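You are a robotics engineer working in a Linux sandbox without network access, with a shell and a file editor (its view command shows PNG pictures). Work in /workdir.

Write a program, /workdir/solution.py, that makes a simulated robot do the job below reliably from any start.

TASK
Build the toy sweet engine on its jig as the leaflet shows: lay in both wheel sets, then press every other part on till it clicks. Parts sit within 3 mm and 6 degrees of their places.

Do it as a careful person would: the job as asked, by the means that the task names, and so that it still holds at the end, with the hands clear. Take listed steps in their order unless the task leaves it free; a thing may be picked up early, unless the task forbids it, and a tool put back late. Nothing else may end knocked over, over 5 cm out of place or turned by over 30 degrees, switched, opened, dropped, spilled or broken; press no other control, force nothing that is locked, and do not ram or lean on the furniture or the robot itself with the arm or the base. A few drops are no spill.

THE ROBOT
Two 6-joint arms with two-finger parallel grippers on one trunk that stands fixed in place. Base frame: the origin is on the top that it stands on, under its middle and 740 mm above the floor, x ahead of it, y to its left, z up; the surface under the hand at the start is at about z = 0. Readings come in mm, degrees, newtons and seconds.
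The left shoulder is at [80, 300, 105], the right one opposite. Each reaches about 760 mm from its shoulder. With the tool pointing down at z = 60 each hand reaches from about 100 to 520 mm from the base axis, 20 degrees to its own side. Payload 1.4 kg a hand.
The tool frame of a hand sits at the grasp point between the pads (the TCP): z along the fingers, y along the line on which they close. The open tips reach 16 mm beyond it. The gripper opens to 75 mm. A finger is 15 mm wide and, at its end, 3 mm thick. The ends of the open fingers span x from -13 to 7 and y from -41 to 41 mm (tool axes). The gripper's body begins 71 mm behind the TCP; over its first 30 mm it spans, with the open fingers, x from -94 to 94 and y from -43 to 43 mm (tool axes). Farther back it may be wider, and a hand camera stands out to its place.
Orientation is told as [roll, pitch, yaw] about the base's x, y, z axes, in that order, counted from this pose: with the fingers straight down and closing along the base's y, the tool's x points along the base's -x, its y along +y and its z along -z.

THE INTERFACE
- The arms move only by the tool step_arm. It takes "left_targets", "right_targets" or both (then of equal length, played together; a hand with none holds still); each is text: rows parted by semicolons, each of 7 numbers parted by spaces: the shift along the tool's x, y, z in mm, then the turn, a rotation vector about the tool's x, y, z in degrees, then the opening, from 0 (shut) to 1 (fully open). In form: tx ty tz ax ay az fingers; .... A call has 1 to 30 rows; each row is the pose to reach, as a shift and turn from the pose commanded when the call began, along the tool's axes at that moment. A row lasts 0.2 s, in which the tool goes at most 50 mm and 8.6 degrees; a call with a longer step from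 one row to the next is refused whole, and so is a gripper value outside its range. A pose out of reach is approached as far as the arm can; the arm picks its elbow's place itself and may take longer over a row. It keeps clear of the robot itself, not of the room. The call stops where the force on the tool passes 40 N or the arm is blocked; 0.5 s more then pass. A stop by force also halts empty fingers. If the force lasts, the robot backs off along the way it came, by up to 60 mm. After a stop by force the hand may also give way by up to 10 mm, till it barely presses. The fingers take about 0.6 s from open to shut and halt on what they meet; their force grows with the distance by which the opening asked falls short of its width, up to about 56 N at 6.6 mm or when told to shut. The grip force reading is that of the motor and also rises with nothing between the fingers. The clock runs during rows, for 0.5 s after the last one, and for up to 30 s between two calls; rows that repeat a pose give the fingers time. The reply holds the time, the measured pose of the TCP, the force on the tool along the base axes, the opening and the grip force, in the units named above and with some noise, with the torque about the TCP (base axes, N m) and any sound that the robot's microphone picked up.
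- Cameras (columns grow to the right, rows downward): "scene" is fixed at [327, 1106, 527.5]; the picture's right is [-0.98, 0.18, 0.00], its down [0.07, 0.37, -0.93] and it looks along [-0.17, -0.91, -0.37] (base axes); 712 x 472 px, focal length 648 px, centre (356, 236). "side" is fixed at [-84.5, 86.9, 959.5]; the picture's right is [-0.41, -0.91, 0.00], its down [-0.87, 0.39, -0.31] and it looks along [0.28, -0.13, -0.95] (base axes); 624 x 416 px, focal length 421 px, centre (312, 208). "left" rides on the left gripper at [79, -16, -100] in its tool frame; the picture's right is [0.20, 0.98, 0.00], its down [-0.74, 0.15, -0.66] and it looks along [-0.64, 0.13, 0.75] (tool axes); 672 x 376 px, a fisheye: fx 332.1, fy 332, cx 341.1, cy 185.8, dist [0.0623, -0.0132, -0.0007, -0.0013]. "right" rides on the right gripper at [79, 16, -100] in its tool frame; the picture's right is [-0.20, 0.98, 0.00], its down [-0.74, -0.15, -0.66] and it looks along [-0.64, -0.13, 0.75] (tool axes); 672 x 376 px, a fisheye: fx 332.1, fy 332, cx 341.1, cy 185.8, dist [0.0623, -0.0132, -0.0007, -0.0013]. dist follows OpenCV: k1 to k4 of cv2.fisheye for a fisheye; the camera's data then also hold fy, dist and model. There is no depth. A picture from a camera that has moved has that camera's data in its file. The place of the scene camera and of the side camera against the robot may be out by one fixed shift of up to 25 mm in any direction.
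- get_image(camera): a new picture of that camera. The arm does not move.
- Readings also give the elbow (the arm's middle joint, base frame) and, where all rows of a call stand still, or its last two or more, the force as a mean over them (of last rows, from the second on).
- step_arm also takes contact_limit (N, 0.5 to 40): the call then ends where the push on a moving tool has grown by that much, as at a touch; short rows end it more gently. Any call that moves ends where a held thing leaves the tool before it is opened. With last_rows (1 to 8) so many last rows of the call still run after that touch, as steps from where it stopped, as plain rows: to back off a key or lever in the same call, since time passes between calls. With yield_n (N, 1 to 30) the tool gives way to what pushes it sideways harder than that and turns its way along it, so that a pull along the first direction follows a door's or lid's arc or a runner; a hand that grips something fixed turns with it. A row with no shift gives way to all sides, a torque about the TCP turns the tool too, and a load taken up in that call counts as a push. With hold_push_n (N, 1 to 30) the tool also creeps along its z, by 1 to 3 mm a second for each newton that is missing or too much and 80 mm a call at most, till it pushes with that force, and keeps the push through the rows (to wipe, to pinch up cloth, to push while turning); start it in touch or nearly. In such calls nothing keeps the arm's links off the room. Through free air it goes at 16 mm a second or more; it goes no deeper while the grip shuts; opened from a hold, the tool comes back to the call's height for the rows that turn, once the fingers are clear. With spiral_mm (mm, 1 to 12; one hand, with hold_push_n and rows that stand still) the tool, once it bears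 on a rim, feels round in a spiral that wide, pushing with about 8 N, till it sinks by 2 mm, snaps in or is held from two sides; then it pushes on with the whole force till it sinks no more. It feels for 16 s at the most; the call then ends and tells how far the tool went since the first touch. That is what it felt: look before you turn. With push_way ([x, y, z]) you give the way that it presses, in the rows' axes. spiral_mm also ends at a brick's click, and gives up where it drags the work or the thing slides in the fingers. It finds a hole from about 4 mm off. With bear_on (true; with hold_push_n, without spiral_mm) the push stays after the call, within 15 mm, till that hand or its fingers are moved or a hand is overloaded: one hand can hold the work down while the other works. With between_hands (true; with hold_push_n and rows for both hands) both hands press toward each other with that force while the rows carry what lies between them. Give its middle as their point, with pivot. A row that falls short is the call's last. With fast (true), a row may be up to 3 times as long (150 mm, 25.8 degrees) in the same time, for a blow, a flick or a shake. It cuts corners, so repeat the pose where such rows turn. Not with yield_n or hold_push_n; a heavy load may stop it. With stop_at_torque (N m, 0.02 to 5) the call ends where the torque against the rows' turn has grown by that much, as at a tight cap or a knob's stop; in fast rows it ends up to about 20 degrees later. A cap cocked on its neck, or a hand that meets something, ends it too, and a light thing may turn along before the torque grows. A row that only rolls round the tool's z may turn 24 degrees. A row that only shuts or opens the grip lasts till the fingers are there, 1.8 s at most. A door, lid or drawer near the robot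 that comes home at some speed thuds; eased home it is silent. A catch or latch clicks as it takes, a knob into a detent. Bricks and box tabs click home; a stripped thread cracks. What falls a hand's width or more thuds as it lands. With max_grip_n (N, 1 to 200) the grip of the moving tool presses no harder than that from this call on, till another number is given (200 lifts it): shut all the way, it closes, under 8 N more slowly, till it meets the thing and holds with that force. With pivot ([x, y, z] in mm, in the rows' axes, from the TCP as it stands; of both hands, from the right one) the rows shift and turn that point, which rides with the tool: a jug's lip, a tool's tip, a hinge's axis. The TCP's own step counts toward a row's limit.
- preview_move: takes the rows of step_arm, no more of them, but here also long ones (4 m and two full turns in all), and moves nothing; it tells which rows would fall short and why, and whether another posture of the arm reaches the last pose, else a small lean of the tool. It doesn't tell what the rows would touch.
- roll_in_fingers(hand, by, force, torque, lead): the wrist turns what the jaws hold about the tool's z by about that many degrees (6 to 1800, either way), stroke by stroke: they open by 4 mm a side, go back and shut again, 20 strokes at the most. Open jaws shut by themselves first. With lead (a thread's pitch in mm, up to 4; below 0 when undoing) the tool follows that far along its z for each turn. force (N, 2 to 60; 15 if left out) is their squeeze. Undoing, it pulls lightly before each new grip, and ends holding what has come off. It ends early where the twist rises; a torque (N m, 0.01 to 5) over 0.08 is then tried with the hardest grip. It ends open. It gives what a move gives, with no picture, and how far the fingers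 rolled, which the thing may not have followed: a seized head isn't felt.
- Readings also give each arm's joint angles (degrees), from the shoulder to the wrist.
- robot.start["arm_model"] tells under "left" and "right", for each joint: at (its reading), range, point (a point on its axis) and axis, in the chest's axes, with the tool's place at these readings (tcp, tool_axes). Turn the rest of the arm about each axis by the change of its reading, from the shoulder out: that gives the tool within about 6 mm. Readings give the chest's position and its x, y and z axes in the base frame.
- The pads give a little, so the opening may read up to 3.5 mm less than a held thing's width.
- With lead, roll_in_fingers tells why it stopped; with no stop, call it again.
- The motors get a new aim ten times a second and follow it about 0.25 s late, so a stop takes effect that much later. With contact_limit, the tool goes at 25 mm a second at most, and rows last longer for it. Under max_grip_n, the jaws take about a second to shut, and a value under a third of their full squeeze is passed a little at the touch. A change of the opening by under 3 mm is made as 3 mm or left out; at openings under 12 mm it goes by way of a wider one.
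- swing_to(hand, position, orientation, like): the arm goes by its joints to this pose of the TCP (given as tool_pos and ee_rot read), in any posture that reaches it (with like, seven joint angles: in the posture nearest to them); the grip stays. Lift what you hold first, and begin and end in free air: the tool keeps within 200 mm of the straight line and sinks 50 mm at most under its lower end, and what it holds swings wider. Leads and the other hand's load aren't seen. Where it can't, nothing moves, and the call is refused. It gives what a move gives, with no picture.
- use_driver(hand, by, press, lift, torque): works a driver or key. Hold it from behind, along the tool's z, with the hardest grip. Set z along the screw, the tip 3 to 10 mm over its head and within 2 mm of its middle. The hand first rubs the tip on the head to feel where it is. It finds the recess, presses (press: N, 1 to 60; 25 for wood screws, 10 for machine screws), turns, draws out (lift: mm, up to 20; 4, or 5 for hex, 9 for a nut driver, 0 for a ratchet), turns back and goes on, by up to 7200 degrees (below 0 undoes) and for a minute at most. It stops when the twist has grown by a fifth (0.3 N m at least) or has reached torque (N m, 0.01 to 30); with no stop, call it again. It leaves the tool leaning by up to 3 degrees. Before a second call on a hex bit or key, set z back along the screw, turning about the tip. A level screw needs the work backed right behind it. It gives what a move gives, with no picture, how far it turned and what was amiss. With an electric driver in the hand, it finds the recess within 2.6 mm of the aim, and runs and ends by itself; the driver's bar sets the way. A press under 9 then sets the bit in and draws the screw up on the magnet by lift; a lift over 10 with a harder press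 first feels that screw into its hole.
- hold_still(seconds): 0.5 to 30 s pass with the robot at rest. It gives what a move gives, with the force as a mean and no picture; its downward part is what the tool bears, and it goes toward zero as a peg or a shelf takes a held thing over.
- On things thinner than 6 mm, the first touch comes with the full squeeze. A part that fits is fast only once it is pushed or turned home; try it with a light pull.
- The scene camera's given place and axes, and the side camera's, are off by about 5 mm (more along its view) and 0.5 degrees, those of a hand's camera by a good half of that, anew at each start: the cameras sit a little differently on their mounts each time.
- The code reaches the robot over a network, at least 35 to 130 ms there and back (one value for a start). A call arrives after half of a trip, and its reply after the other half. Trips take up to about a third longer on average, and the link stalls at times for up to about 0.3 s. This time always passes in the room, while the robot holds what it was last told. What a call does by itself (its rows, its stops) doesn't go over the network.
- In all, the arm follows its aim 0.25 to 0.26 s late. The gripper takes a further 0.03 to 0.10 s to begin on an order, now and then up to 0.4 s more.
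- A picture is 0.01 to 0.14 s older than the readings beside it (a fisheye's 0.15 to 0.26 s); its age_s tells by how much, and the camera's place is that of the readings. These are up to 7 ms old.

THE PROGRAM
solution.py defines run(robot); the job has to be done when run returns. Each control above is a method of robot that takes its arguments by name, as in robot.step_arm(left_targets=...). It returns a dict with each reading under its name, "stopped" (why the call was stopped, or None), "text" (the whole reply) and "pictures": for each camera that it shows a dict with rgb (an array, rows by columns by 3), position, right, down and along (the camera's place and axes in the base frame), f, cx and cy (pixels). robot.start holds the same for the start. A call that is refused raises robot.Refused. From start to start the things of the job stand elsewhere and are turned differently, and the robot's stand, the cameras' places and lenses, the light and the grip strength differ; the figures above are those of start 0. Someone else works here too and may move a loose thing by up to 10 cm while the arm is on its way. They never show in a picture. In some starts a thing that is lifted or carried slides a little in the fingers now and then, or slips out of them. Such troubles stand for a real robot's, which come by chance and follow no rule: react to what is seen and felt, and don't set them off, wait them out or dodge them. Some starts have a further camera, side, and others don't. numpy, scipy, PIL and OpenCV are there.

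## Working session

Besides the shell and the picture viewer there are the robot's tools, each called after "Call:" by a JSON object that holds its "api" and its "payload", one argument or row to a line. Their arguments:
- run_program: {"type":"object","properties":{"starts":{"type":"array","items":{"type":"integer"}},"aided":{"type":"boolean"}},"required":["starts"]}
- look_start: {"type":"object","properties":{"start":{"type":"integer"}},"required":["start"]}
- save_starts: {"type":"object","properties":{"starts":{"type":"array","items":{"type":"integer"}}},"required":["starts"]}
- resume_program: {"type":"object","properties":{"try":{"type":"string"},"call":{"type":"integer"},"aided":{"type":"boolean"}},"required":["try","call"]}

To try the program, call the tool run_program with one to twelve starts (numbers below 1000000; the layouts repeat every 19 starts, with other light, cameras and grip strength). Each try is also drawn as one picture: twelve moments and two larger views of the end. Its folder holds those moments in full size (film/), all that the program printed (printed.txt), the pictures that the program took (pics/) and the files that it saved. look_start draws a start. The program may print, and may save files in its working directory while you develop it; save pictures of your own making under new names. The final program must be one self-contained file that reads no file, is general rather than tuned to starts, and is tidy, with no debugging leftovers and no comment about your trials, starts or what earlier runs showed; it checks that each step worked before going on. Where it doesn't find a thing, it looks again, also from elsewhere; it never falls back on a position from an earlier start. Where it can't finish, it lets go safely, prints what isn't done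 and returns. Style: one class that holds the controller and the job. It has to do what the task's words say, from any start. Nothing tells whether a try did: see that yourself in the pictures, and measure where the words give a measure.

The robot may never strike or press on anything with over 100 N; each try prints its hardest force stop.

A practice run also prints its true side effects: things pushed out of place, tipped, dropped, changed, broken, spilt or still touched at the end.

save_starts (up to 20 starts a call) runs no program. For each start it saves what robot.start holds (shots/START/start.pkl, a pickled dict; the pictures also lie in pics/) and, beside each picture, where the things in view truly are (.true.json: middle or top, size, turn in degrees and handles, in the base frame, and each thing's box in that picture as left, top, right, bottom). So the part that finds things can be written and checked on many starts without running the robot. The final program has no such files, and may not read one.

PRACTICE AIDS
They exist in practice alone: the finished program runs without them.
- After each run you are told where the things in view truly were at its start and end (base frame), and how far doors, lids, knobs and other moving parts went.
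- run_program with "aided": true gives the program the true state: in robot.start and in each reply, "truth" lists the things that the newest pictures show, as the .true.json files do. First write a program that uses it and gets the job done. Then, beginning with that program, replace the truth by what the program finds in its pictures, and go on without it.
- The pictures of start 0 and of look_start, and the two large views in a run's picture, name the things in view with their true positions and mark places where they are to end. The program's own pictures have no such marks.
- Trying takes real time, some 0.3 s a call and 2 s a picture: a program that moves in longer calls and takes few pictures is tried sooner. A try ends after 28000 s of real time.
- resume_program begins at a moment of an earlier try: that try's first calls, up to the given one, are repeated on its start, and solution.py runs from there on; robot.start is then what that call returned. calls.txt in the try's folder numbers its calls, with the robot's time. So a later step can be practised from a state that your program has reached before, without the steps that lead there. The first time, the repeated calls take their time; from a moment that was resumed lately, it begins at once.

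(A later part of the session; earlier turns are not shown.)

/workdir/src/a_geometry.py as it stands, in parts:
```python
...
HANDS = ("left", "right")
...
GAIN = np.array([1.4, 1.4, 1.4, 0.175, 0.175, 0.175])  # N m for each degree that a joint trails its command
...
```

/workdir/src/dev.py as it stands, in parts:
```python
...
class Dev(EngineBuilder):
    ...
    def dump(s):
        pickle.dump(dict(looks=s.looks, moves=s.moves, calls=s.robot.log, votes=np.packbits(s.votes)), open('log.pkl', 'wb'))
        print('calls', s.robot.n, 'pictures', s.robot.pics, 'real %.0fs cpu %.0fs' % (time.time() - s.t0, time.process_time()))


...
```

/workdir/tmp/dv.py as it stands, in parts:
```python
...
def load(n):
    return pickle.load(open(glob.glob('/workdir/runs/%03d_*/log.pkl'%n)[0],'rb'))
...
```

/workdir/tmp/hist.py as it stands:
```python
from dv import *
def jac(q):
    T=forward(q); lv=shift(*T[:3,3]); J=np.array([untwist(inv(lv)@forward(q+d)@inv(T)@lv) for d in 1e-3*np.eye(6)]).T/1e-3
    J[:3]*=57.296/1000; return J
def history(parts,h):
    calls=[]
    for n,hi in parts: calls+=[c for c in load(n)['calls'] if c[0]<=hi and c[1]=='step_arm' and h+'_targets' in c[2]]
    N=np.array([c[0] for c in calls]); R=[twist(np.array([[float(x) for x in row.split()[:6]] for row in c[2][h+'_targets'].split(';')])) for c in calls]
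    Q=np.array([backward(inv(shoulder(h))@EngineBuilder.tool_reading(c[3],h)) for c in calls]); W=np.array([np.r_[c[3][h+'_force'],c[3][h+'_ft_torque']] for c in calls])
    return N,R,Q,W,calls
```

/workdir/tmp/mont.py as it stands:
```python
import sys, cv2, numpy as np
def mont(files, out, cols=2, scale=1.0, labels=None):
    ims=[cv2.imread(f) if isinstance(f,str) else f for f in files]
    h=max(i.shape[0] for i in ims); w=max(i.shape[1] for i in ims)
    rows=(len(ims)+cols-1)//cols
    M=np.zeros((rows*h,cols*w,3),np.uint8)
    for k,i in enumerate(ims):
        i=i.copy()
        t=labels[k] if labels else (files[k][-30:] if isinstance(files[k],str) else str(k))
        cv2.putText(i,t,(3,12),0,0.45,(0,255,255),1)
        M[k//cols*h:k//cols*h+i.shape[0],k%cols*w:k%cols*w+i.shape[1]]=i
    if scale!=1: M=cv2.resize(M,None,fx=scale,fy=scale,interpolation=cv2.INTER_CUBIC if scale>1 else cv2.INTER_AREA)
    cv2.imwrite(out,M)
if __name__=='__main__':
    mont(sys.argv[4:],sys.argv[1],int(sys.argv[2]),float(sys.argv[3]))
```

View /workdir/runs/014_start9/film.png

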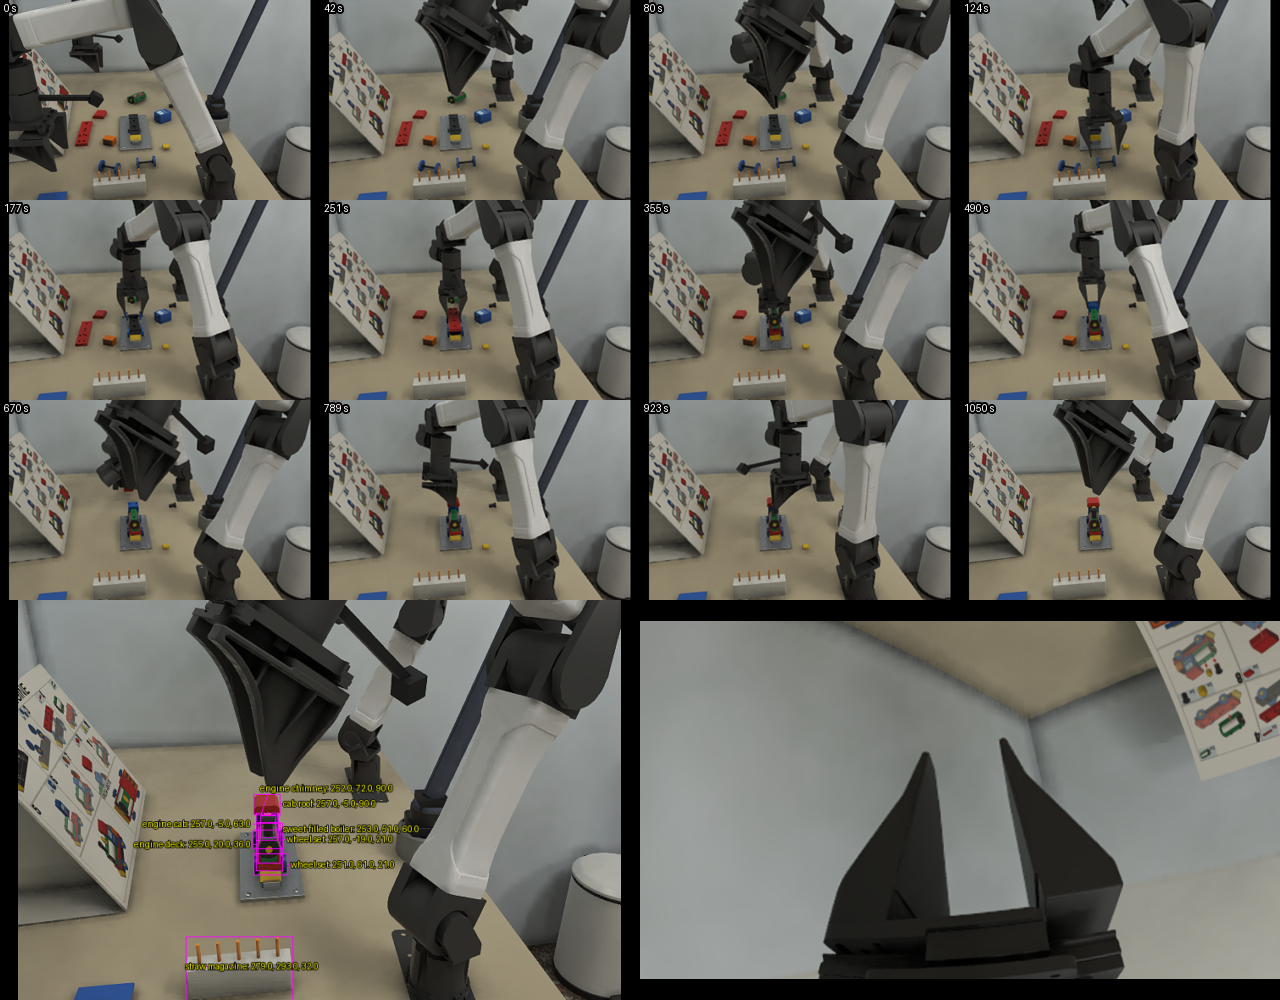

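```bash
cd /workdir && cp -r src tmp/src_v1 && ls -la runs/014_start9/log.pkl; grep -v "^  look\|checkpoint" runs/014_start9/printed.txt | head -190 | cut -c1-175
```

```text
-rw-r--r-- 1 agent agent 234413599 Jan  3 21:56 runs/014_start9/log.pkl
  PLAN front wheels face 0 0.1s ('left', 'w', 49, 'tilt 10', 'pick tilt 10', 'to face', None, array([250.,  63.,  22.]), 'cost 1.6')
   settle [-2.72  2.93 -0.7   0.42  0.37  0.15] -> [-1.2   1.14  0.81 -0.38 -0.33  0.15] in 1
   settle [-1.34  1.83 -1.66  0.14  0.14 -0.21] -> [ 0.24  0.21  1.06 -0.84 -0.48 -0.97] in 2
   #87 in hand [-0.03  0.03 -1.14 -0.47 -0.85  1.19] gap 48.3 26.0
   settle [ 0.99  1.19 -0.2  -0.29 -0.3  -0.16] -> [ 0.32  0.43 -0.06 -0.38 -0.38  0.18] in 2
   settle [-0.02  1.09 -0.1  -0.27 -0.36  0.2 ] -> [-0.1   0.43 -0.06 -0.34 -0.33 -0.1 ] in 1
   settle [ 0.04  0.89 -0.24 -0.22 -0.39 -0.11] -> [ 0.1   0.27 -0.06 -0.38 -0.5   0.15] in 1
   #99 front wheels READY off [ 1.67  0.18 14.35 -0.08 -0.58 -0.12] F [-1.0, 1.2, 0.2] gap 48.3 aim-q [ 0.09 -0.12 -0.29  0.08 -0.08  0.2 ]
   #100 front wheels before press off [-0.83 -0.86  0.03 -1.27  1.75 -0.17] F [-1.2, 2.2, 1.5] gap 48.3 aim-q [ 0.09  1.45 -0.28  0.27 -0.03 -0.17]
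   #101 front wheels pressed 2 off [-0.97 -0.82 -0.11 -1.19  1.71 -0.14] F [-1.0, 2.1, 5.1] gap 48.3 aim-q [ 0.04  2.01  0.45 -0.89  0.01 -0.13]
   #107 front wheels SEATED off [-0.39 -0.94 -0.07  0.    0.    0.03]
      TRUE wheel set [251.0, 61.0, 21.0] -86.0 11
      TRUE wheel set [311.0, 214.0, 14.0] -108.0 11
      TRUE engine chassis [254.0, 28.0, 24.0] -86.0 0
  PLAN rear wheels face 0 0.1s ('left', 'w', 49, 'tilt 5', 'pick tilt 5', 'to face', None, array([256., -17.,  22.]), 'cost 1.8')
   settle [ 1.02 -0.18 -1.81 -0.04  0.18 -0.13] -> [-0.07  0.1  -0.45  2.16 -0.46  0.34] in 1
   #119 in hand [-0.87  0.13  1.1   0.24  2.21 -0.24] gap 48.2 26.3
   #122 SLIDE rear wheels
   settle [-0.11  1.18 -2.66 -0.05 -0.16 -0.28] -> [ 0.32 -0.56 -0.01 -0.72 -0.45  0.31] in 1
   settle [ 0.64 -0.8  -0.01 -0.86 -0.59  0.23] -> [ 0.36 -0.16 -0.02 -0.62 -0.42 -0.14] in 2
   #129 rear wheels READY off [ 0.86 -0.19 12.49 -0.2   0.12  0.15] F [0.2, 0.6, -0.1] gap 48.2 aim-q [-0.01 -0.42 -0.05 -0.17 -0.08  0.15]
   #130 rear wheels before press off [-0.8  -0.93 -0.19 -0.92  1.63  0.13] F [-2.6, 3.7, 1.4] gap 48.2 aim-q [-0.01  1.45 -0.42  0.32 -0.06 -0.08]
   #131 rear wheels pressed 2 off [-1.13 -1.08 -0.31 -0.96  1.7   0.14] F [-2.1, 3.2, 3.6] gap 48.2 aim-q [-0.    1.82  0.56 -1.03 -0.06 -0.07]
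   #137 rear wheels SEATED off [-0.29 -1.06 -0.11 -0.02  0.    0.15]
      TRUE wheel set [251.0, 61.0, 21.0] -86.0 11
      TRUE wheel set [257.0, -19.0, 21.0] -85.0 11
      TRUE engine chassis [255.0, 28.0, 24.0] -85.0 0
  PLAN deck face 0 0.2s ('left', 'w', 34, 'tilt 0', 'pick tilt 0', 'to face', 0, array([360., 190.,   0.]), 'cost 6.8')
   settle [-0.39  1.19 -5.26  0.31  0.14 -0.07] -> [ 0.36 -0.19  0.26 -1.27  0.91  1.65] in 3
   #151 in hand [ 0.13  0.17 -0.25  0.75 -0.9  -1.67] gap 33.4 26.0
   #162 put True face 0 [360.78 190.52   7.42]
      TRUE engine deck [364.0, 187.0, 8.0] 60.0 0
  PLAN deck face 0 0.1s ('left', 'w', 34, 'tilt 0', 'pick tilt 0', 'to face', None, array([254.,  23.,  28.]), 'cost 1.3')
   settle [-3.28  0.8  -1.17  0.09  0.72 -0.25] -> [ 0.71 -0.19 -1.31 -0.14 -0.24 -0.  ] in 1
   settle [-0.85  0.14 -4.13  0.05  0.37 -0.09] -> [-0.21  0.18  0.1  -0.05 -0.33 -0.26] in 1
   #176 in hand [-0.12  0.07  0.05  0.1   0.02  0.18] gap 33.3 26.2
   settle [ 1.45  2.14 -0.93  0.19  0.06  0.22] -> [ 0.17  0.49 -0.71 -0.05 -0.08 -0.59] in 2
   settle [ 0.41  0.33 -0.67 -0.01 -0.04 -0.63] -> [-0.19  0.08 -0.45 -0.12  0.08 -0.34] in 1
   settle [ 0.15  0.45 -0.49 -0.05  0.02 -0.35] -> [-0.16  0.11 -0.46 -0.12  0.11 -0.19] in 1
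   settle [ 0.14  0.33 -0.68 -0.08  0.07 -0.28] -> [-0.23  0.06 -0.41 -0.15  0.15 -0.05] in 1
   #191 deck READY off [ 1.52  0.44 11.46  0.54 -0.82  0.06] F [-0.4, 2.6, -1.1] gap 33.3 aim-q [ 0.1  -0.34 -0.26  0.06 -0.04 -0.06]
   #192 deck before press off [-0.57 -0.35  2.23 -0.15  0.66  0.02] F [-2.3, 4.2, 0.4] gap 33.3 aim-q [ 0.08  1.34 -0.3   0.06 -0.   -0.14]
   #195 deck pressed 8 off [-0.42 -0.01  1.23 -0.05  0.7   0.05] F [2.6, -2.3, 12.2] gap 33.3 aim-q [ 0.22  2.39  2.65 -3.67  0.1  -0.11]
   #195 deck before press off [-0.42 -0.01  1.23 -0.05  0.7   0.05] F [2.6, -2.3, 12.2] gap 33.3 aim-q [ 0.22  2.39  2.65 -3.67  0.1  -0.11]
   #196 {'heard': 'snap'}
   #196 deck pressed 33 off [-1.1  -0.44  0.51  0.06  0.4   0.03] F [1.6, -3.8, 17.0] gap 33.3 aim-q [ 0.1   3.25  2.8  -4.37  0.06 -0.12]
   #201 deck SEATED off [ 0.09 -0.    0.16  0.03 -0.03 -0.01]
      TRUE engine deck [255.0, 20.0, 36.0] -85.0 0
      TRUE engine chassis [255.0, 27.0, 24.0] -86.0 0
  PLAN boiler face 1 1.0s ('right', 'w', 70, 'tilt 45', 'pick tilt 35', 'to face', 0, array([ 359., -379.,    0.]), 'cost 6.4')
   settle [ 0.17 -1.28 -0.46 -0.51 -0.11 -0.18] -> [-0.17  0.5  -0.59 -0.6   0.36  0.68] in 1
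   #217 in hand [-0.13  0.07 -0.19  0.18  1.26 -0.19] gap 69.1 30.7
   #229 put True face 0 [ 359.17 -381.13   22.21]
      TRUE sweet-filled boiler [357.0, -385.0, 23.0] 134.0 0
  PLAN boiler face 0 0.1s ('right', 'w', 29, 'tilt 0', 'pick tilt 0', 'to face', None, array([250.,  54.,  37.]), 'cost 0.5')
   settle [ 0.62  0.02 -1.75  0.13  0.27  0.2 ] -> [-0.09  0.09 -0.1   0.08  0.23  0.35] in 4
   #244 in hand [ 0.58  0.2   0.05  0.57  0.43 -0.05] gap 28.0 26.1
   settle [-0.6  -0.63 -0.01  0.7  -0.22 -0.09] -> [-0.   -0.41 -0.01  0.82 -0.19  0.76] in 2
   settle [ 0.08 -0.42 -0.01  0.84 -0.14  0.83] -> [-0.48 -0.33 -0.01  0.86 -0.01  0.58] in 2
   settle [-0.11 -0.45 -0.01  0.79 -0.04  0.59] -> [-0.02 -0.33 -0.01  0.92  0.05  1.21] in 2
   settle [ 0.36 -0.38 -0.01  0.82 -0.01  1.23] -> [-0.28 -0.11 -0.    0.94  0.1   0.83] in 2
   settle [-0.07 -0.52 -0.01  0.85  0.02  0.78] -> [-0.08 -0.46 -0.01  0.94  0.06  1.06] in 2
   #264 boiler READY off [-0.49  0.46 10.26  0.37 -0.35 -1.06] F [0.8, 2.7, 0.2] gap 28.0 aim-q [-0.13 -0.65  0.03 -0.15  0.01 -0.06]
   #265 boiler before press off [ 0.64  0.12  2.52 -0.14 -1.39 -1.08] F [-1.7, -5.3, 0.1] gap 28.0 aim-q [-0.14  1.2   0.03 -0.16 -0.06  0.11]
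   #267 boiler pressed 8 off [ 0.75  0.41  1.06  0.22 -0.92 -1.07] F [2.7, 9.1, 11.9] gap 28.0 aim-q [-0.13  2.01  1.47 -1.77 -0.14  0.12]
   #267 boiler before press off [ 0.75  0.41  1.06  0.22 -0.92 -1.07] F [2.7, 9.1, 11.9] gap 28.0 aim-q [-0.13  2.01  1.47 -1.77 -0.14  0.12]
   #270 {'heard': 'snap'}
   #270 boiler pressed 33 off [ 0.85  0.44  0.29  0.79 -0.02 -1.12] F [1.2, 5.4, 17.8] gap 28.0 aim-q [-0.19  3.82  2.96 -3.99 -0.18  0.06]
   #275 boiler SEATED off [ 0.01 -0.03  0.03  0.03 -0.01 -0.25]
      TRUE sweet-filled boiler [253.0, 51.0, 60.0] -86.0 0
      TRUE engine chassis [255.0, 27.0, 24.0] -86.0 0
  PLAN cab face 1 1.0s ('right', 'w', 36, 'tilt 105', 'pick tilt 15', 'to face', 1, array([ 273., -235.,   16.]), 'cost 10.9')
   settle [-0.52 -2.9  -1.3  -0.85  0.32 -0.02] -> [-0.56 -1.37 -1.53 -0.35  0.31 -0.41] in 1
   settle [ 0.4  -0.22 -1.46 -0.34 -0.01  0.51] -> [ 0.6  -0.16 -0.14 -0.1  -0.23  1.1 ] in 1
   #288 in hand [-0.54  0.07 -0.2   0.28  0.38  0.74] gap 35.4 31.0
   settle [ 1.56  0.4   0.11  0.02 -1.25  0.18] -> [-0.38 -0.5   0.06  0.12 -0.59  0.29] in 1
   #300 put True face 1 [ 280.29 -259.93   15.9 ]
      TRUE engine cab [280.0, -263.0, 16.0] 14.0 90
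  PLAN cab face 1 1.0s ('right', 'w', 36, 'tilt 55', 'pick tilt 35', 'to face', 0, array([133., -53.,   2.]), 'cost 6.6')
   settle [ 0.66  1.04 -0.98  0.18  0.37  0.11] -> [-0.28 -0.11 -0.11  0.18  1.14 -0.8 ] in 2
   #313 in hand [ 0.04  0.09 -0.24  0.98  0.8   0.37] gap 35.4 26.0
   settle [-0.54  0.24 -0.3   1.14 -1.07  0.17] -> [-1.78 -0.62 -0.3   0.19 -0.05 -1.09] in 1
   #326 put True face 0 [132.43 -50.49  25.97]
      TRUE engine cab [134.0, -53.0, 26.0] -133.0 0
  PLAN cab face 0 0.2s ('left', 'w', 32, 'tilt 0', 'pick tilt 0', 'to face', None, array([255.,  -1.,  37.]), 'cost 0.2')
   settle [ 1.09  2.21 -0.64  0.75 -0.05 -0.06] -> [ 0.67  1.64  0.99  0.38  0.05 -0.16] in 1
   settle [ 0.51 -0.02 -2.92 -0.08 -0.17  0.21] -> [ 0.19  0.11  0.26 -1.    1.84  1.16] in 2
   #344 in hand [ 0.62  0.08 -0.19  0.79 -1.95 -0.11] gap 31.4 31.0
   #347 SLIDE cab
   settle [ 1.45  0.98 -3.09 -0.14 -0.23 -0.17] -> [-0.14 -0.34 -0.01 -0.54 -0.3  -0.86] in 2
   settle [-0.78 -0.   -0.01 -0.51 -0.26 -0.92] -> [-0.28  0.05 -0.01 -0.53 -0.15 -0.75] in 2
   settle [ 0.28  0.8  -0.01 -0.48 -0.31 -0.62] -> [-0.13  0.48 -0.01 -0.48 -0.35  0.06] in 2
   settle [-0.18  0.68 -0.02 -0.48 -0.38  0.05] -> [-0.17  0.44 -0.01 -0.5  -0.22 -0.31] in 2
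   settle [ 0.1   0.65 -0.01 -0.46 -0.34 -0.34] -> [ 0.08  0.18 -0.01 -0.58 -0.37 -0.18] in 1
   #362 cab READY off [ 0.24 -0.17  8.19 -0.15  0.2   0.17] F [1.5, -2.7, -0.3] gap 31.4 aim-q [ 0.08 -0.46 -0.24  0.09 -0.04  0.18]
   #363 cab before press off [-0.63 -0.49  2.62 -0.52  1.01  0.11] F [-1.2, 3.8, 0.1] gap 31.4 aim-q [ 0.07  1.47 -0.27  0.09 -0.08 -0.17]
   #365 cab pressed 8 off [-0.92 -0.59  1.28 -0.51  1.04  0.17] F [3.7, -7.4, 12.2] gap 31.4 aim-q [ 0.03  1.69  2.18 -2.36 -0.06 -0.11]
   #365 cab before press off [-0.92 -0.59  1.28 -0.51  1.04  0.17] F [3.7, -7.4, 12.2] gap 31.4 aim-q [ 0.03  1.69  2.18 -2.36 -0.06 -0.11]
   #369 {'heard': 'snap'}
   #369 cab pressed 33 off [-1.86 -0.49  0.29  0.33 -0.55  0.12] F [2.3, -5.1, 21.7] gap 31.4 aim-q [ 0.12  4.8   3.43 -4.83  0.05 -0.15]
   #374 cab SEATED off [ 0.03  0.09  0.03 -0.05 -0.01  0.05]
      TRUE engine cab [257.0, -4.0, 63.0] -85.0 0
      TRUE engine chassis [255.0, 28.0, 24.0] -86.0 0
  PLAN bunker face 1 1.2s ('left', 'w', 32, 'tilt 55', 'pick tilt 35', 'to face', 0, array([370.,  72.,   1.]), 'cost 9.2')
   settle [-1.76  1.42 -0.62  0.04  0.7   0.03] -> [ 0.51  0.26 -1.18 -0.22 -0.11 -0.03] in 1
   settle [-0.97  0.02 -1.53 -0.03  0.24  0.07] -> [-0.52 -0.86 -0.18 -0.73  0.35  0.25] in 1
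   #388 in hand [ 1.39  0.    0.6  -0.2   0.57 -0.07] gap 31.5 26.3
   #400 put True face 0 [371.94  72.07  13.24]
      TRUE coal bunker [375.0, 67.0, 13.0] 106.0 0
  PLAN bunker face 0 0.2s ('left', 'w', 32, 'tilt 0', 'pick tilt 0', 'to face', None, array([258., -31.,  37.]), 'cost 1.1')
   settle [-2.06  0.22 -2.5   0.52  0.44 -0.17] -> [-1.77 -0.07 -0.79  0.42  0.36 -0.04] in 1
   settle [-0.95  0.46 -3.96  0.43  0.23 -0.49] -> [ 0.03 -0.03  0.    0.   -0.21 -1.13] in 1
   #413 in hand [0.35 0.15 0.63 0.02 0.85 0.99] gap 31.4 26.5
   settle [ 3.99 -0.52 -2.41 -0.73 -0.47  0.13] -> [-0.62 -0.1  -0.02 -0.37 -0.25 -0.54] in 2
   settle [-1.4  -0.08 -0.02 -0.48 -0.25 -0.59] -> [-0.7  -0.45 -0.01 -0.76 -0.23  0.34] in 2
   settle [-0.06 -0.26 -0.01 -0.85 -0.39  0.35] -> [ 0.34 -0.42 -0.01 -0.86 -0.39 -0.17] in 2
   settle [ 0.36 -0.18 -0.01 -0.98 -0.42 -0.23] -> [-0.24 -0.44 -0.01 -1.01 -0.3   0.29] in 2
   settle [-0.05 -0.18 -0.01 -1.09 -0.43  0.26] -> [ 0.16 -0.24 -0.01 -1.09 -0.42 -0.04] in 2
   #432 bunker READY off [ 0.    0.08  9.45  0.1  -0.56  0.03] F [-0.4, 0.9, -0.2] gap 31.4 aim-q [ 0.05 -0.36 -0.28  0.1  -0.09  0.09]
   #433 bunker before press off [ 0.86  0.34  4.79  0.36 -1.15  0.02] F [-4.3, 6.3, 1.0] gap 31.4 aim-q [-0.03  1.97 -0.43  0.2  -0.09 -0.04]
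   #435 bunker pressed 8 off [ 1.28  0.44  0.35  0.61 -1.77  0.02] F [3.1, -6.4, 12.0] gap 31.4 aim-q [-0.03  1.6   2.28 -2.44 -0.08 -0.04]
   #435 bunker before press off [ 1.28  0.44  0.35  0.61 -1.77  0.02] F [3.1, -6.4, 12.0] gap 31.4 aim-q [-0.03  1.6   2.28 -2.44 -0.08 -0.04]
   #439 {'heard': 'snap'}
   #439 bunker pressed 33 off [ 2.4   0.8  -0.43 -0.11 -0.63 -0.01] F [2.1, -4.4, 20.3] gap 31.4 aim-q [ 0.19  4.39  3.8  -5.29  0.12  0.01]
   #444 bunker SEATED off [-0.04  0.02  0.05  0.04 -0.    0.01]
      TRUE coal bunker [260.0, -35.0, 51.0] 95.0 0
      TRUE engine chassis [255.0, 28.0, 24.0] -85.0 0
  PLAN roof face 0 0.1s ('right', 'w', 38, 'tilt 0', 'pick tilt 0', 'to face', None, array([255.,  -0.,  83.]), 'cost 0.9')
   settle [-1.58 -2.29 -2.16 -0.65  0.32 -0.34] -> [-0.54  0.68  0.31  0.07 -0.35 -0.09] in 1
   settle [-1.59 -0.15 -3.13 -0.53  0.23  0.4 ] -> [-0.17  0.76  0.39 -0.16 -0.15  1.37] in 1
   #460 in hand [-0.95 -0.02 -0.95  0.29 -0.13 -1.38] gap 37.8 25.7
   #462 {'stopped': 'stopped in row 5 (right hand): the held thing left the tool; the commanded pose is now the measured one', 'stopped in row 5 (right hand)': 'the held thing
   #462 MISHAP the way there is barred
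      TRUE cab roof [379.0, -91.0, 36.0] 80.0 0
   #473 put False face 2 [ 400.92 -113.32    6.43]
      TRUE cab roof [402.0, -116.0, 7.0] 42.0 180
roof: the way there is barred
  PLAN roof face 2 2.0s ('right', 'w', 38, 'tilt 140', 'pick tilt 40', 'to face', 1, array([ 290., -314.,   22.]), 'cost 13.9')
   #484 in hand [ 0.52  0.04  0.16 -0.1   0.16 -0.27] gap 37.4 26.3
   #495 put True face 1 [ 290.06 -318.33   21.47]
      TRUE cab roof [290.0, -321.0, 22.0] -84.0 90
  PLAN roof face 1 1.4s ('right', 'w', 38, 'tilt 50', 'pick tilt 40', 'to face', 0, array([380.,  -1.,   3.]), 'cost 7.5')
   settle [-1.03  2.12  0.51  0.53  0.22  0.48] -> [-0.45 -0.03 -0.37  0.21 -0.03  0.18] in 1
   #508 SLIDE roof
   #508 in hand [ 0.06 -0.11  1.01  0.11  3.41  0.24] gap 37.6 26.3
   #520 put True face 0 [379.96   0.17   6.46]
      TRUE cab roof [383.0, -4.0, 7.0] 91.0 0
  PLAN roof face 0 0.1s ('left', 'w', 38, 'tilt 0', 'pick tilt 0', 'to face', None, array([255.,  -1.,  83.]), 'cost 0.8')
   settle [ 1.4   2.34 -1.19 -0.02  0.24  0.63] -> [ 3.08  3.39 -2.89  0.85  1.28  0.64] in 6
   settle [ 3.78  3.73 -3.95  0.23  0.38  0.88] -> [ 4.07  1.29  0.55 -1.66  2.41  0.78] in 6
   #541 MISHAP the fingers do not get round it
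      TRUE cab roof [383.0, -4.0, 7.0] 91.0 0
roof: the fingers do not get round it
  PLAN roof face 0 0.9s ('left', 'w', 43, 'tilt 5', 'pick tilt 5', 'to face', None, array([255.,  -1.,  83.]), 'cost 4.9')
   settle [ 3.37  4.47 -3.24  0.    0.8   1.12] -> [ 0.3   0.38 -0.02 -0.29  0.64  1.18] in 2
   settle [-0.38  0.34 -3.4  -0.21  0.63  0.6 ] -> [-0.11 -0.61  0.41  1.23 -0.67  0.35] in 4
   #560 in hand [-0.02 -0.26 -0.34 -1.21 -0.56  0.04] gap 42.6 25.7
   settle [ 2.05  1.76 -0.78 -0.49  0.39  0.8 ] -> [ 0.89 -1.54 -0.17 -0.85  0.09  0.44] in 2
   settle [ 1.9  -1.92 -0.08 -1.01 -0.    0.44] -> [-0.22  1.03 -0.08 -0.32  0.45  0.45] in 2
   settle [-0.65  0.61 -0.02 -0.4   0.55  0.29] -> [ 0.68  0.22 -0.03 -0.68  0.4  -0.17] in 2
   settle [ 1.02  0.37 -0.03 -0.6   0.32 -0.16] -> [ 0.07  0.11 -0.03 -0.63  0.36 -0.49] in 2
   #577 roof READY off [ 0.2   0.04 10.7   0.86 -0.16  0.53] F [3.5, -2.8, 0.0] gap 42.6 aim-q [ 0.52 -0.21 -0.65  0.33 -0.11 -0.13]
   #578 roof before press off [ 0.12 -0.48  4.17  0.27  0.67  0.38] F [-0.3, 2.5, 1.1] gap 42.6 aim-q [ 0.3   1.77 -0.8   0.45 -0.14 -0.23]
   #580 roof pressed 8 off [-0.32 -1.37  1.9   0.25  0.59  0.35] F [3.8, -4.3, 11.3] gap 42.6 aim-q [ 0.36  2.15  1.25 -1.66 -0.2  -0.2 ]
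   #580 roof before press off [-0.32 -1.37  1.9   0.25  0.59  0.35] F [3.8, -4.3, 11.3] gap 42.6 aim-q [ 0.36  2.15  1.25 -1.66 -0.2  -0.2 ]
   #584 {'heard': 'snap'}
   #584 roof pressed 33 off [-0.71 -2.1  -0.05  1.25 -1.19  0.15] F [1.8, -0.1, 22.9] gap 42.6 aim-q [ 0.37  4.99  3.   -4.11 -0.27 -0.34]
   #589 roof SEATED off [ 0.1   0.03  0.12 -0.    0.    0.05]
      TRUE cab roof [257.0, -5.0, 90.0] 95.0 0
      TRUE engine chassis [255.0, 27.0, 24.0] -86.0 0
  PLAN chimney face 1 1.2s ('right', 'w', 21, 'tilt 45', 'pick tilt 37', 'to face', 0, array([ 130., -110.,    0.]), 'cost 5.6')
   #592 preview: right hand would fall short: row 13 (row 13: the arm would meet the robot's body; short by 7.0 mm and 0.0 degrees; no clear posture reaches the last pose from
   #593 preview: right hand would fall short: row 13 (row 13: the arm would meet the robot's body; short by 7.0 mm and 0.0 degrees; no clear posture reaches the last pose from
   #594 preview: right hand would fall short: row 12 (row 12: the arm would meet the robot's body; short by 8.0 mm and 0.0 degrees; no clear posture reaches the last pose from
   #594 MISHAP the way there is barred
      TRUE engine chimney [118.0, -147.0, 9.0] -2.0 81
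chimney: the way there is barred
  PLAN chimney face 1 1.2s ('left', 'w', 21, 'tilt 40', 'pick tilt 42', 'to face', 0, array([400., 210.,   0.]), 'cost 5.9')
   #596 preview: left hand would fall short: row 11, 12, 13 (row 11: the arm would meet the other arm; short by 23.0 mm and 1.0 degrees; no clear posture reaches the last pose
   #597 preview: left hand would fall short: row 10, 11, 13 (row 10: the arm would meet the other arm; short by 24.0 mm and 1.0 degrees; no clear posture reaches the last pose
   #598 preview: left hand would fall short: row 11, 12, 13 (row 11: the arm would meet the other arm; short by 46.0 mm and 3.0 degrees; no clear posture reaches the last pose
   #598 MISHAP the way there is barred
      TRUE engine chimney [118.0, -147.0, 9.0] -2.0 81
chimney: the way there is barred
  PLAN chimney face 1 1.3s ('left', 'w', 21, 'tilt 45', 'pick tilt 37', 'to face', 0, array([ 130., -110.,    0.]), 'cost 6.3')
   #600 preview: left hand would fall short: row 19 (row 19: the arm would meet the robot's body; short by 23.0 mm and 0.0 degrees; no clear posture reaches the last pose from
   #601 preview: left hand would fall short: row 16, 17, 18, 19, 20 (row 16: the arm would meet the other arm; short by 5.0 mm and 1.0 degrees; no clear posture reaches the la
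   #602 preview: left hand would fall short: row 19 (row 19: the arm would meet the robot's body; short by 23.0 mm and 0.0 degrees; no clear posture reaches the last pose from
   #602 MISHAP the way there is barred
      TRUE engine chimney [118.0, -147.0, 9.0] -2.0 81
```

```bash
cd /workdir && grep -v "^  look\|checkpoint\|settle\|before press\|TRUE engine chassis" runs/014_start9/printed.txt | sed -n '/#602 MISHAP/,$p' | head -52 | cut -c1-165; cat > tmp/t.py <<'EOF'
from dv import *
G=load(14)
for c in G['calls']:
    r=c[3]
    if 458<=c[0]<=466 and 'time_s' in r: print(c[0],c[1],r['time_s'],r['right_tool_pos'],r['right_finger_gap'],{k:v for k,v in r.items() if not k.startswith(('left','right','chest','time','text','stopped in')) and v})
for m in G['moves']:
    if m[1]=='left' and 436<m[0]<545 and m[4]!='settle': print(m[0],m[4],len(m[3]),m[6],m[7]-m[6],m[8])
print(type(G['looks'][0]['picture']['rgb']),G['looks'][0]['picture'].keys())
EOF
python3 tmp/t.py; df -h /workdir | tail -1; ls runs/014_start9/pics | head -4; du -sh runs/014_start9/pics
```

```text
   #602 MISHAP the way there is barred
      TRUE engine chimney [118.0, -147.0, 9.0] -2.0 81
chimney: the way there is barred
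  PLAN chimney face 1 1.2s ('right', 'w', 21, 'tilt 45', 'pick tilt 37', 'to face', 0, array([130., -60.,   0.]), 'cost 6.3')
   #616 in hand [ 0.24 -0.3   0.19 -0.11 -0.53  0.54] gap 20.0 26.1
   #628 put True face 0 [129.98 -62.35  13.33]
      TRUE engine chimney [132.0, -64.0, 14.0] -46.0 0
  PLAN chimney face 0 0.1s ('left', 'w', 21, 'tilt 0', 'pick tilt 0', 'to face', None, array([248.,  76.,  76.]), 'cost 0.2')
   #650 in hand [-1.15 -0.01 -0.91  0.45  0.14 -0.7 ] gap 19.8 26.4
   #669 chimney READY off [-2.14  6.32 10.9  -0.13  0.36  2.12] F [1.1, -4.6, -0.3] gap 19.8 aim-q [ 1.62 -0.01 -0.96  0.51 -0.18 -0.08]
   #672 chimney pressed 8 off [-0.86  7.1   5.37 -0.45 -0.96  1.72] F [0.3, -3.1, 12.5] gap 19.8 aim-q [ 0.81  2.27  1.61 -2.28  0.31 -0.13]
   #691 chimney READY off [ 0.08 -0.05 11.92 -0.05 -0.05 -0.92] F [2.0, -0.5, -1.1] gap 19.8 aim-q [ 0.65 -0.01 -1.02  0.54 -0.06 -0.27]
   #694 chimney pressed 8 off [ 0.82  0.21  0.8   0.07 -1.99 -1.21] F [2.0, -3.9, 11.0] gap 19.8 aim-q [ 0.63  1.62  1.29 -1.78  0.14 -0.28]
   #695 {'heard': 'snap'}
   #695 chimney pressed 33 off [ 1.33 -0.3  -0.26 -0.38 -1.51 -1.32] F [0.1, -1.3, 14.6] gap 19.8 aim-q [ 0.74  2.41  1.65 -2.37  0.43 -0.27]
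   #700 chimney SEATED off [-0.1  -0.06 -0.04  0.   -0.01 -0.  ]
      TRUE engine chimney [252.0, 72.0, 90.0] -103.0 0
  PLAN dome face 1 1.1s ('left', 'w', 15, 'tilt 55', 'pick tilt 35', 'to face', 0, array([ 279., -248.,    2.]), 'cost 10.1')
   #701 preview: left hand would fall short: row 10 (row 10: the arm would meet the robot's body; short by 33.0 mm and 0.0 degrees; no clear posture reaches the last
   #702 preview: left hand would fall short: row 7, 9 (row 7: the arm would meet the robot's body; short by 8.0 mm and 0.0 degrees; no clear posture reaches the last
   #703 preview: left hand would fall short: row 11 (row 11: the arm would meet the robot's body; short by 33.0 mm and 0.0 degrees; no clear posture reaches the last
   #703 MISHAP the way there is barred
      TRUE steam dome [164.0, 123.0, 8.0] -172.0 90
dome: the way there is barred
  PLAN dome face 1 1.1s ('right', 'w', 15, 'tilt 55', 'pick tilt 35', 'to face', 0, array([ 330., -418.,    2.]), 'cost 10.1')
   #725 in hand [0.24 0.23 0.3  0.41 0.85 0.15] gap 13.9 27.4
   #738 put True face 0 [ 329.74 -419.89    9.46]
      TRUE steam dome [329.0, -423.0, 10.0] 73.0 0
  PLAN dome face 0 0.1s ('right', 'w', 15, 'tilt 5', 'pick tilt 5', 'to face', None, array([251.,  44.,  76.]), 'cost 1.8')
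   #750 in hand [ 0.06  0.38 -0.8  -0.19 -0.74 -0.6 ] gap 13.9 29.1
   #765 dome READY off [-0.09  0.08 10.21  0.18  0.37 -3.78] F [-3.6, -4.5, -4.5] gap 13.9 aim-q [-0.11 -0.26 -0.23 -0.03  0.13  0.12]
   #768 dome pressed 8 off [-0.11 -0.57  1.97 -0.9   0.82 -3.76] F [2.9, 7.4, 12.5] gap 13.9 aim-q [-0.32  1.58  2.77 -2.88 -0.09 -0.06]
   #771 {'heard': 'snap'}
   #771 dome pressed 33 off [ 0.11 -1.09  1.05  0.56 -0.18 -3.83] F [1.8, 4.7, 19.9] gap 13.9 aim-q [-0.34  3.95  3.45 -4.14 -0.25 -0.14]
   #776 dome SEATED off [ 0.06 -0.    0.01  0.    0.01  0.  ]
      TRUE steam dome [254.0, 40.0, 86.0] -167.0 0
The engine is built.
   boiler        on deck     face 0 merit 0.52 doubts 0 [250.3  54.6  59.7] yaw -86.5 sd [0.06 0.06 0.07 0.13 0.08 0.06]
   cab           on deck     face 0 merit 0.68 doubts 0 [254.5  -1.3  63.2] yaw -85.5 sd [0.07 0.07 0.06 0.13 0.1  0.09]
   chimney       on boiler   face 0 merit 0.81 doubts 0 [249.1  75.3  89.4] yaw 108.5 sd [0.16 0.13 0.18 0.28 0.2  0.  ]
   deck          on chassis  face 0 merit 0.45 doubts 1 [252.6  23.7  35.8] yaw -85.8 sd [0.08 0.06 0.08 0.13 0.07 0.07]
   bunker        on deck     face 0 merit 0.71 doubts 0 [256.7 -32.2  50.8] yaw 94.1 sd [0.07 0.07 0.07 0.17 0.15 0.16]
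   roof          on cab      face 0 merit 0.92 doubts 0 [254.5  -1.5  90.3] yaw -85.3 sd [0.09 0.08 0.09 0.19 0.14 0.13]
   dome          on boiler   face 0 merit 0.66 doubts 0 [250.9  43.5  85.9] yaw 3.5 sd [0.22 0.19 0.28 0.3  0.2  0.  ]
   front wheels  on chassis  face 0 merit 0.54 doubts 0 [248.6  64.2  21.3] yaw -85.7 sd [0.08 0.07 0.11 0.16 0.   0.15]
   rear wheels   on chassis  face 0 merit 0.55 doubts 0 [254.5 -15.7  21.4] yaw -85.6 sd [0.1  0.09 0.1  0.17 0.   0.18]
   jig           on None     face 0 merit 0.57 doubts 0 [252.2  26.4  10.4] yaw -85.2 sd [1.09 0.97 0.09 0.05 0.06 0.2 ]
   chassis       on jig      face 0 merit 0.80 doubts 0 [252.1  30.9  24.1] yaw -85.8 sd [0.22 0.22 0.07 0.08 0.05 0.22]
    left {'offset': [0.05, 0.09, -0.05, 1.57, -0.73, 1.81], 'flex': [0.0, 0.06, 0.02, 0.73, 0.76, 0.25], 'play': [0.13, 0.01, 0.03, 0.15, 0.0, 0.07], 'stand': [1.92,
      fric [[0.42, 0.22, 0.58, 0.97, 0.8, 0.62], [0.16, 0.2, 0.12, 0.01, 0.18, 0.16], [0.0, -0.06, -0.06, -0.02, -0.02, -0.0], [0.33, 0.2, -0.7, 0.48, -0.13, -0.31]]
    right {'offset': [0.18, 0.21, -0.05, -1.01, -0.85, 2.03], 'flex': [0.0, 0.04, 0.05, 0.53, 0.56, 0.54], 'play': [0.12, -0.01, -0.03, 0.11, 0.07, 0.16], 'stand': [
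      fric [[0.24, 0.3, 0.44, 0.74, 0.53, 0.8], [0.16, 0.18, 0.15, 0.04, 0.21, 0.17], [0.0, -0.05, -0.05, 0.0, -0.04, -0.0], [-0.18, 0.12, 0.03, -0.1, -0.06, -0.01]]
459 step_arm 620.6 [381.2, -91.3, 48.7] 37.8 {}
462 step_arm 623.7 [341.0, -117.6, 166.5] 0.0 {'stopped': 'stopped in row 5 (right hand): the held thing left the tool; the commanded pose is now the measured one'}
463 step_arm 624.5 [341.2, -117.8, 166.6] 0.0 {}
464 step_arm 626.5 [335.8, -122.4, 194.5] 0.0 {}
466 step_arm 629.0 [378.3, -90.7, 44.5] 0.0 {}
437 press 3 [-61.99  34.3   73.47  68.84   1.48  20.48] [ 0.09  3.34  2.6  -3.48  0.07 -0.  ] [2.8, -5.9, 16.9]
438 press 3 [-62.03  34.13  73.81  68.44   1.46  20.43] [ 0.13  3.83  3.35 -4.49  0.1   0.04] [2.4, -4.8, 18.3]
439 press 3 [-62.09  33.92  74.4   67.85   1.44  20.46] [ 0.19  4.39  3.8  -5.29  0.12  0.01] [2.1, -4.4, 20.3]
440 relax 5 [-62.05  33.6   74.22  68.12   1.41  20.5 ] [ 0.01 -0.06 -0.05 -0.21 -0.07 -0.07] [2.4, -3.2, 3.3]
441 release 1 [-62.05  33.6   74.22  68.12   1.41  20.5 ] [ 0.01 -0.06 -0.05 -0.21 -0.07 -0.07] [2.0, -2.7, 3.6]
442 set_gap 2 [-62.03  33.58  74.22  68.13   1.42  20.52] [-0.   -0.05 -0.05 -0.22 -0.07 -0.09] [2.4, -4.1, 1.7]
443 glide 7 [-62.    33.54  64.47  77.79   1.36  20.54] [ 0.03  1.51 -1.3   1.03 -0.04 -0.05] [-5.0, 9.2, -3.9]
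447 glide 27 [ 25.36 -25.65  86.02  85.43  -0.24   0.38] [-0.03  0.16 -0.25  0.68 -0.75 -1.06] [3.1, -1.2, 4.5]
524 glide 23 [-47.86  48.74  52.34  77.56   1.03  40.42] [ 0.49  1.1   0.83 -1.14  1.13  0.18] [0.9, 1.0, 2.6]
526 glide 5 [-47.8   48.    56.3   73.13   1.14  40.25] [ 0.6  -1.93  0.71 -0.83  1.04 -0.87] [9.3, -9.5, 1.9]
534 glide 6 [-48.03  47.85  59.86  69.78   1.21  40.23] [ 0.83  1.98 -0.02 -0.46  0.96  0.16] [-1.6, 0.3, 2.4]
542 relax 1 [-49.26  47.28  61.75  68.21  -1.63  39.25] [ 0.38 -0.38 -0.34  0.1  -0.13 -0.11] [5.2, -5.2, 2.2]
543 glide 10 [-49.61  46.54  48.95  81.48  -1.65  39.29] [ 0.44  3.03 -4.08  2.55 -0.04 -0.16] [-7.9, 10.7, -4.3]
<class 'numpy.ndarray'> dict_keys(['position', 'right', 'down', 'along', 'f', 'cx', 'cy', 'fy', 'dist', 'model', 'age_s', 'rgb'])
/dev/vda        252G  2.1G   80G   3% /
000_left.json
000_left.png
000_right.json
000_right.png
71M	runs/014_start9/pics
```

```bash
cd /workdir && cat > tmp/t.py <<'EOF'
from hist import *
G=load(14); pickle.dump(dict(calls=G['calls'],moves=G['moves']),open('tmp/m14.pkl','wb'))
C={c[0]:c for c in G['calls']}
keys=set()
for c in G['calls']:
    if c[1]=='step_arm':
        for l in c[3]['text'].split('\n'): keys.add(l.split(':')[0][:90])
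print(keys)
for h in HANDS:
  out=[]
  for m in G['moves']:
    if m[1]==h:
        r=C[m[0]][3]; W=np.r_[r[h+'_force'],r[h+'_ft_torque']]
        lag=-jac(m[6]).T@W/GAIN
        out.append(np.r_[m[0],(m[7]-m[6])-lag])
        if h=='left' and (432<=m[0]<=447 or 524<=m[0]<=527): print(m[0],m[4],'believed',m[7]-m[6],'wrench',lag)
  out=np.array(out)
  for k in range(0,len(out),16): print(h,int(out[k,0]),np.median(out[k:k+16,1:],0))
EOF
python3 tmp/t.py; sed -n 440,450p runs/014_start9/calls.txt | cut -c1-200; ls runs/014_start9/pics | sed -n 5,14p
```

```text
{"right joints allow a turn about the tool's z of", 'right_force', 'right_finger_gap', 'left_tool_pos', 'chest position', 'left_force', 'right_ee_rot', 'chest axes', 'right_joint angles', 'left_joint angles', 'left_ee_rot', 'left_elbow', 'stopped in row 5 (right hand)', "left joints allow a turn about the tool's z of", 'left_mean force', 'time_s', 'left_gripper_force', 'left_finger_gap', 'right_elbow', 'right_tool_pos', 'heard', 'right_mean force', 'right_ft_torque', 'right_gripper_force', 'left_ft_torque'}
432 settle believed [ 0.05 -0.36 -0.28  0.1  -0.09  0.09] wrench [-0.01 -0.07 -0.2  -1.31  0.1  -0.1 ]
433 sink believed [-0.03  1.97 -0.43  0.2  -0.09 -0.04] wrench [  0.19   0.06  -1.22 -10.75  -0.73   0.7 ]
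434 press believed [-0.02  1.42  1.06 -1.04 -0.08 -0.03] wrench [ 0.22  1.59  0.97 -0.89 -0.58  0.26]
435 press believed [-0.03  1.6   2.28 -2.44 -0.08 -0.04] wrench [ 0.11  3.34  3.12  7.13  0.23 -0.33]
436 press believed [-0.06  2.55  2.35 -2.89  0.02 -0.06] wrench [-0.01  4.04  3.43  5.58  0.83 -0.61]
437 press believed [ 0.09  3.34  2.6  -3.48  0.07 -0.  ] wrench [ 0.14  4.56  3.78  5.27  0.48 -0.5 ]
438 press believed [ 0.13  3.83  3.35 -4.49  0.1   0.04] wrench [ 0.12  4.89  3.8   3.49  0.74 -0.73]
439 press believed [ 0.19  4.39  3.8  -5.29  0.12  0.01] wrench [ 0.11  5.21  3.84  0.96  0.73 -0.4 ]
440 relax believed [ 0.01 -0.06 -0.05 -0.21 -0.07 -0.07] wrench [-0.14  0.87  1.15  4.04  0.86 -0.48]
441 release believed [ 0.01 -0.06 -0.05 -0.21 -0.07 -0.07] wrench [-0.11  0.96  1.11  3.35  0.58 -0.39]
442 set_gap believed [-0.   -0.05 -0.05 -0.22 -0.07 -0.09] wrench [-0.02  0.53  1.1   5.9   0.39 -0.46]
443 glide believed [ 0.03  1.51 -1.3   1.03 -0.04 -0.05] wrench [ -0.07  -0.99  -2.23 -13.74  -0.5    1.07]
447 glide believed [-0.03  0.16 -0.25  0.68 -0.75 -1.06] wrench [ 0.34  0.24  0.99  5.51 -2.26  0.44]
524 glide believed [ 0.49  1.1   0.83 -1.14  1.13  0.18] wrench [-0.46  0.73  0.34 -1.03  2.21  0.05]
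526 glide believed [ 0.6  -1.93  0.71 -0.83  1.04 -0.87] wrench [ 0.11  1.13  2.54 17.42  1.07 -2.5 ]
left 2 [-0.08  0.19  0.04  1.07  0.62 -0.38]
left 82 [ 0.09  0.04 -0.02  1.19 -0.07 -0.06]
left 109 [ 0.06  0.13  0.16  0.41  0.22 -0.03]
left 136 [ 0.09 -0.27 -0.28  0.03 -0.05  0.12]
left 165 [ 0.14  0.02  0.18 -0.27  0.01 -0.16]
left 194 [-0.02 -0.46 -0.09 -1.26 -0.01 -0.08]
left 346 [-0.03 -0.52 -0.53 -2.47  0.02  0.2 ]
left 368 [-0.04 -0.1  -0.35 -1.52 -0.24 -0.04]
left 396 [-0.09  0.06  0.22  0.5  -0.13 -0.11]
left 423 [ 0.06 -0.56 -0.42 -2.8  -0.4   0.33]
left 442 [ 0.68 -0.43 -1.22 -3.83  0.05  0.27]
left 540 [ 0.89 -0.62 -1.59 -5.73 -0.06 -0.89]
left 564 [ 0.72 -0.28 -1.31 -4.68  0.19 -1.07]
left 585 [ 0.68  0.1  -1.12  0.32  0.01 -0.32]
left 646 [ 0.85  0.06 -1.14 -1.64 -0.24  0.1 ]
left 671 [ 0.77  0.2  -1.06  0.38 -0.19 -0.34]
left 693 [ 0.57  0.02 -1.22 -1.23 -0.92  0.04]
right 4 [-0.1  -0.09  0.11 -0.47 -0.07 -0.4 ]
right 212 [-0.07 -0.02  0.12 -0.03  0.28  0.03]
right 240 [ 0.01 -0.23  0.2  -0.44 -0.36  0.13]
right 266 [ 0.13 -0.68 -0.25 -1.46  0.16 -0.08]
right 290 [-0.1  -0.03  0.04  0.55 -0.   -0.12]
right 319 [ 0.05 -0.01  0.41  1.07 -0.09  0.3 ]
right 463 [-0.07  0.18  0.06 -0.63 -0.47 -0.08]
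right 490 [-0.13  0.07 -0.25 -1.24 -0.35 -0.  ]
right 518 [-0.19  0.24  0.21  0.53 -0.29  0.02]
right 627 [ 0.01 -0.01 -0.05  0.23 -0.05 -0.08]
right 734 [-0.25  0.09  0.36  0.6  -0.05 -0.03]
right 763 [-0.11 -0.49 -0.3  -1.52 -0.35  0.12]
440 592.2 s step_arm
441 593.0 s step_arm
442 594.2 s step_arm
443 596.2 s step_arm
444 596.2 s get_image
445 596.8 s preview_move
446 602.4 s step_arm
447 603.6 s step_arm
448 603.7 s preview_move
449 608.9 s step_arm
450 609.0 s get_image
000_scene.json
000_scene.png
000_side.json
000_side.png
001_left.json
001_left.png
003_right.json
003_right.png
008_left.json
008_left.png
```

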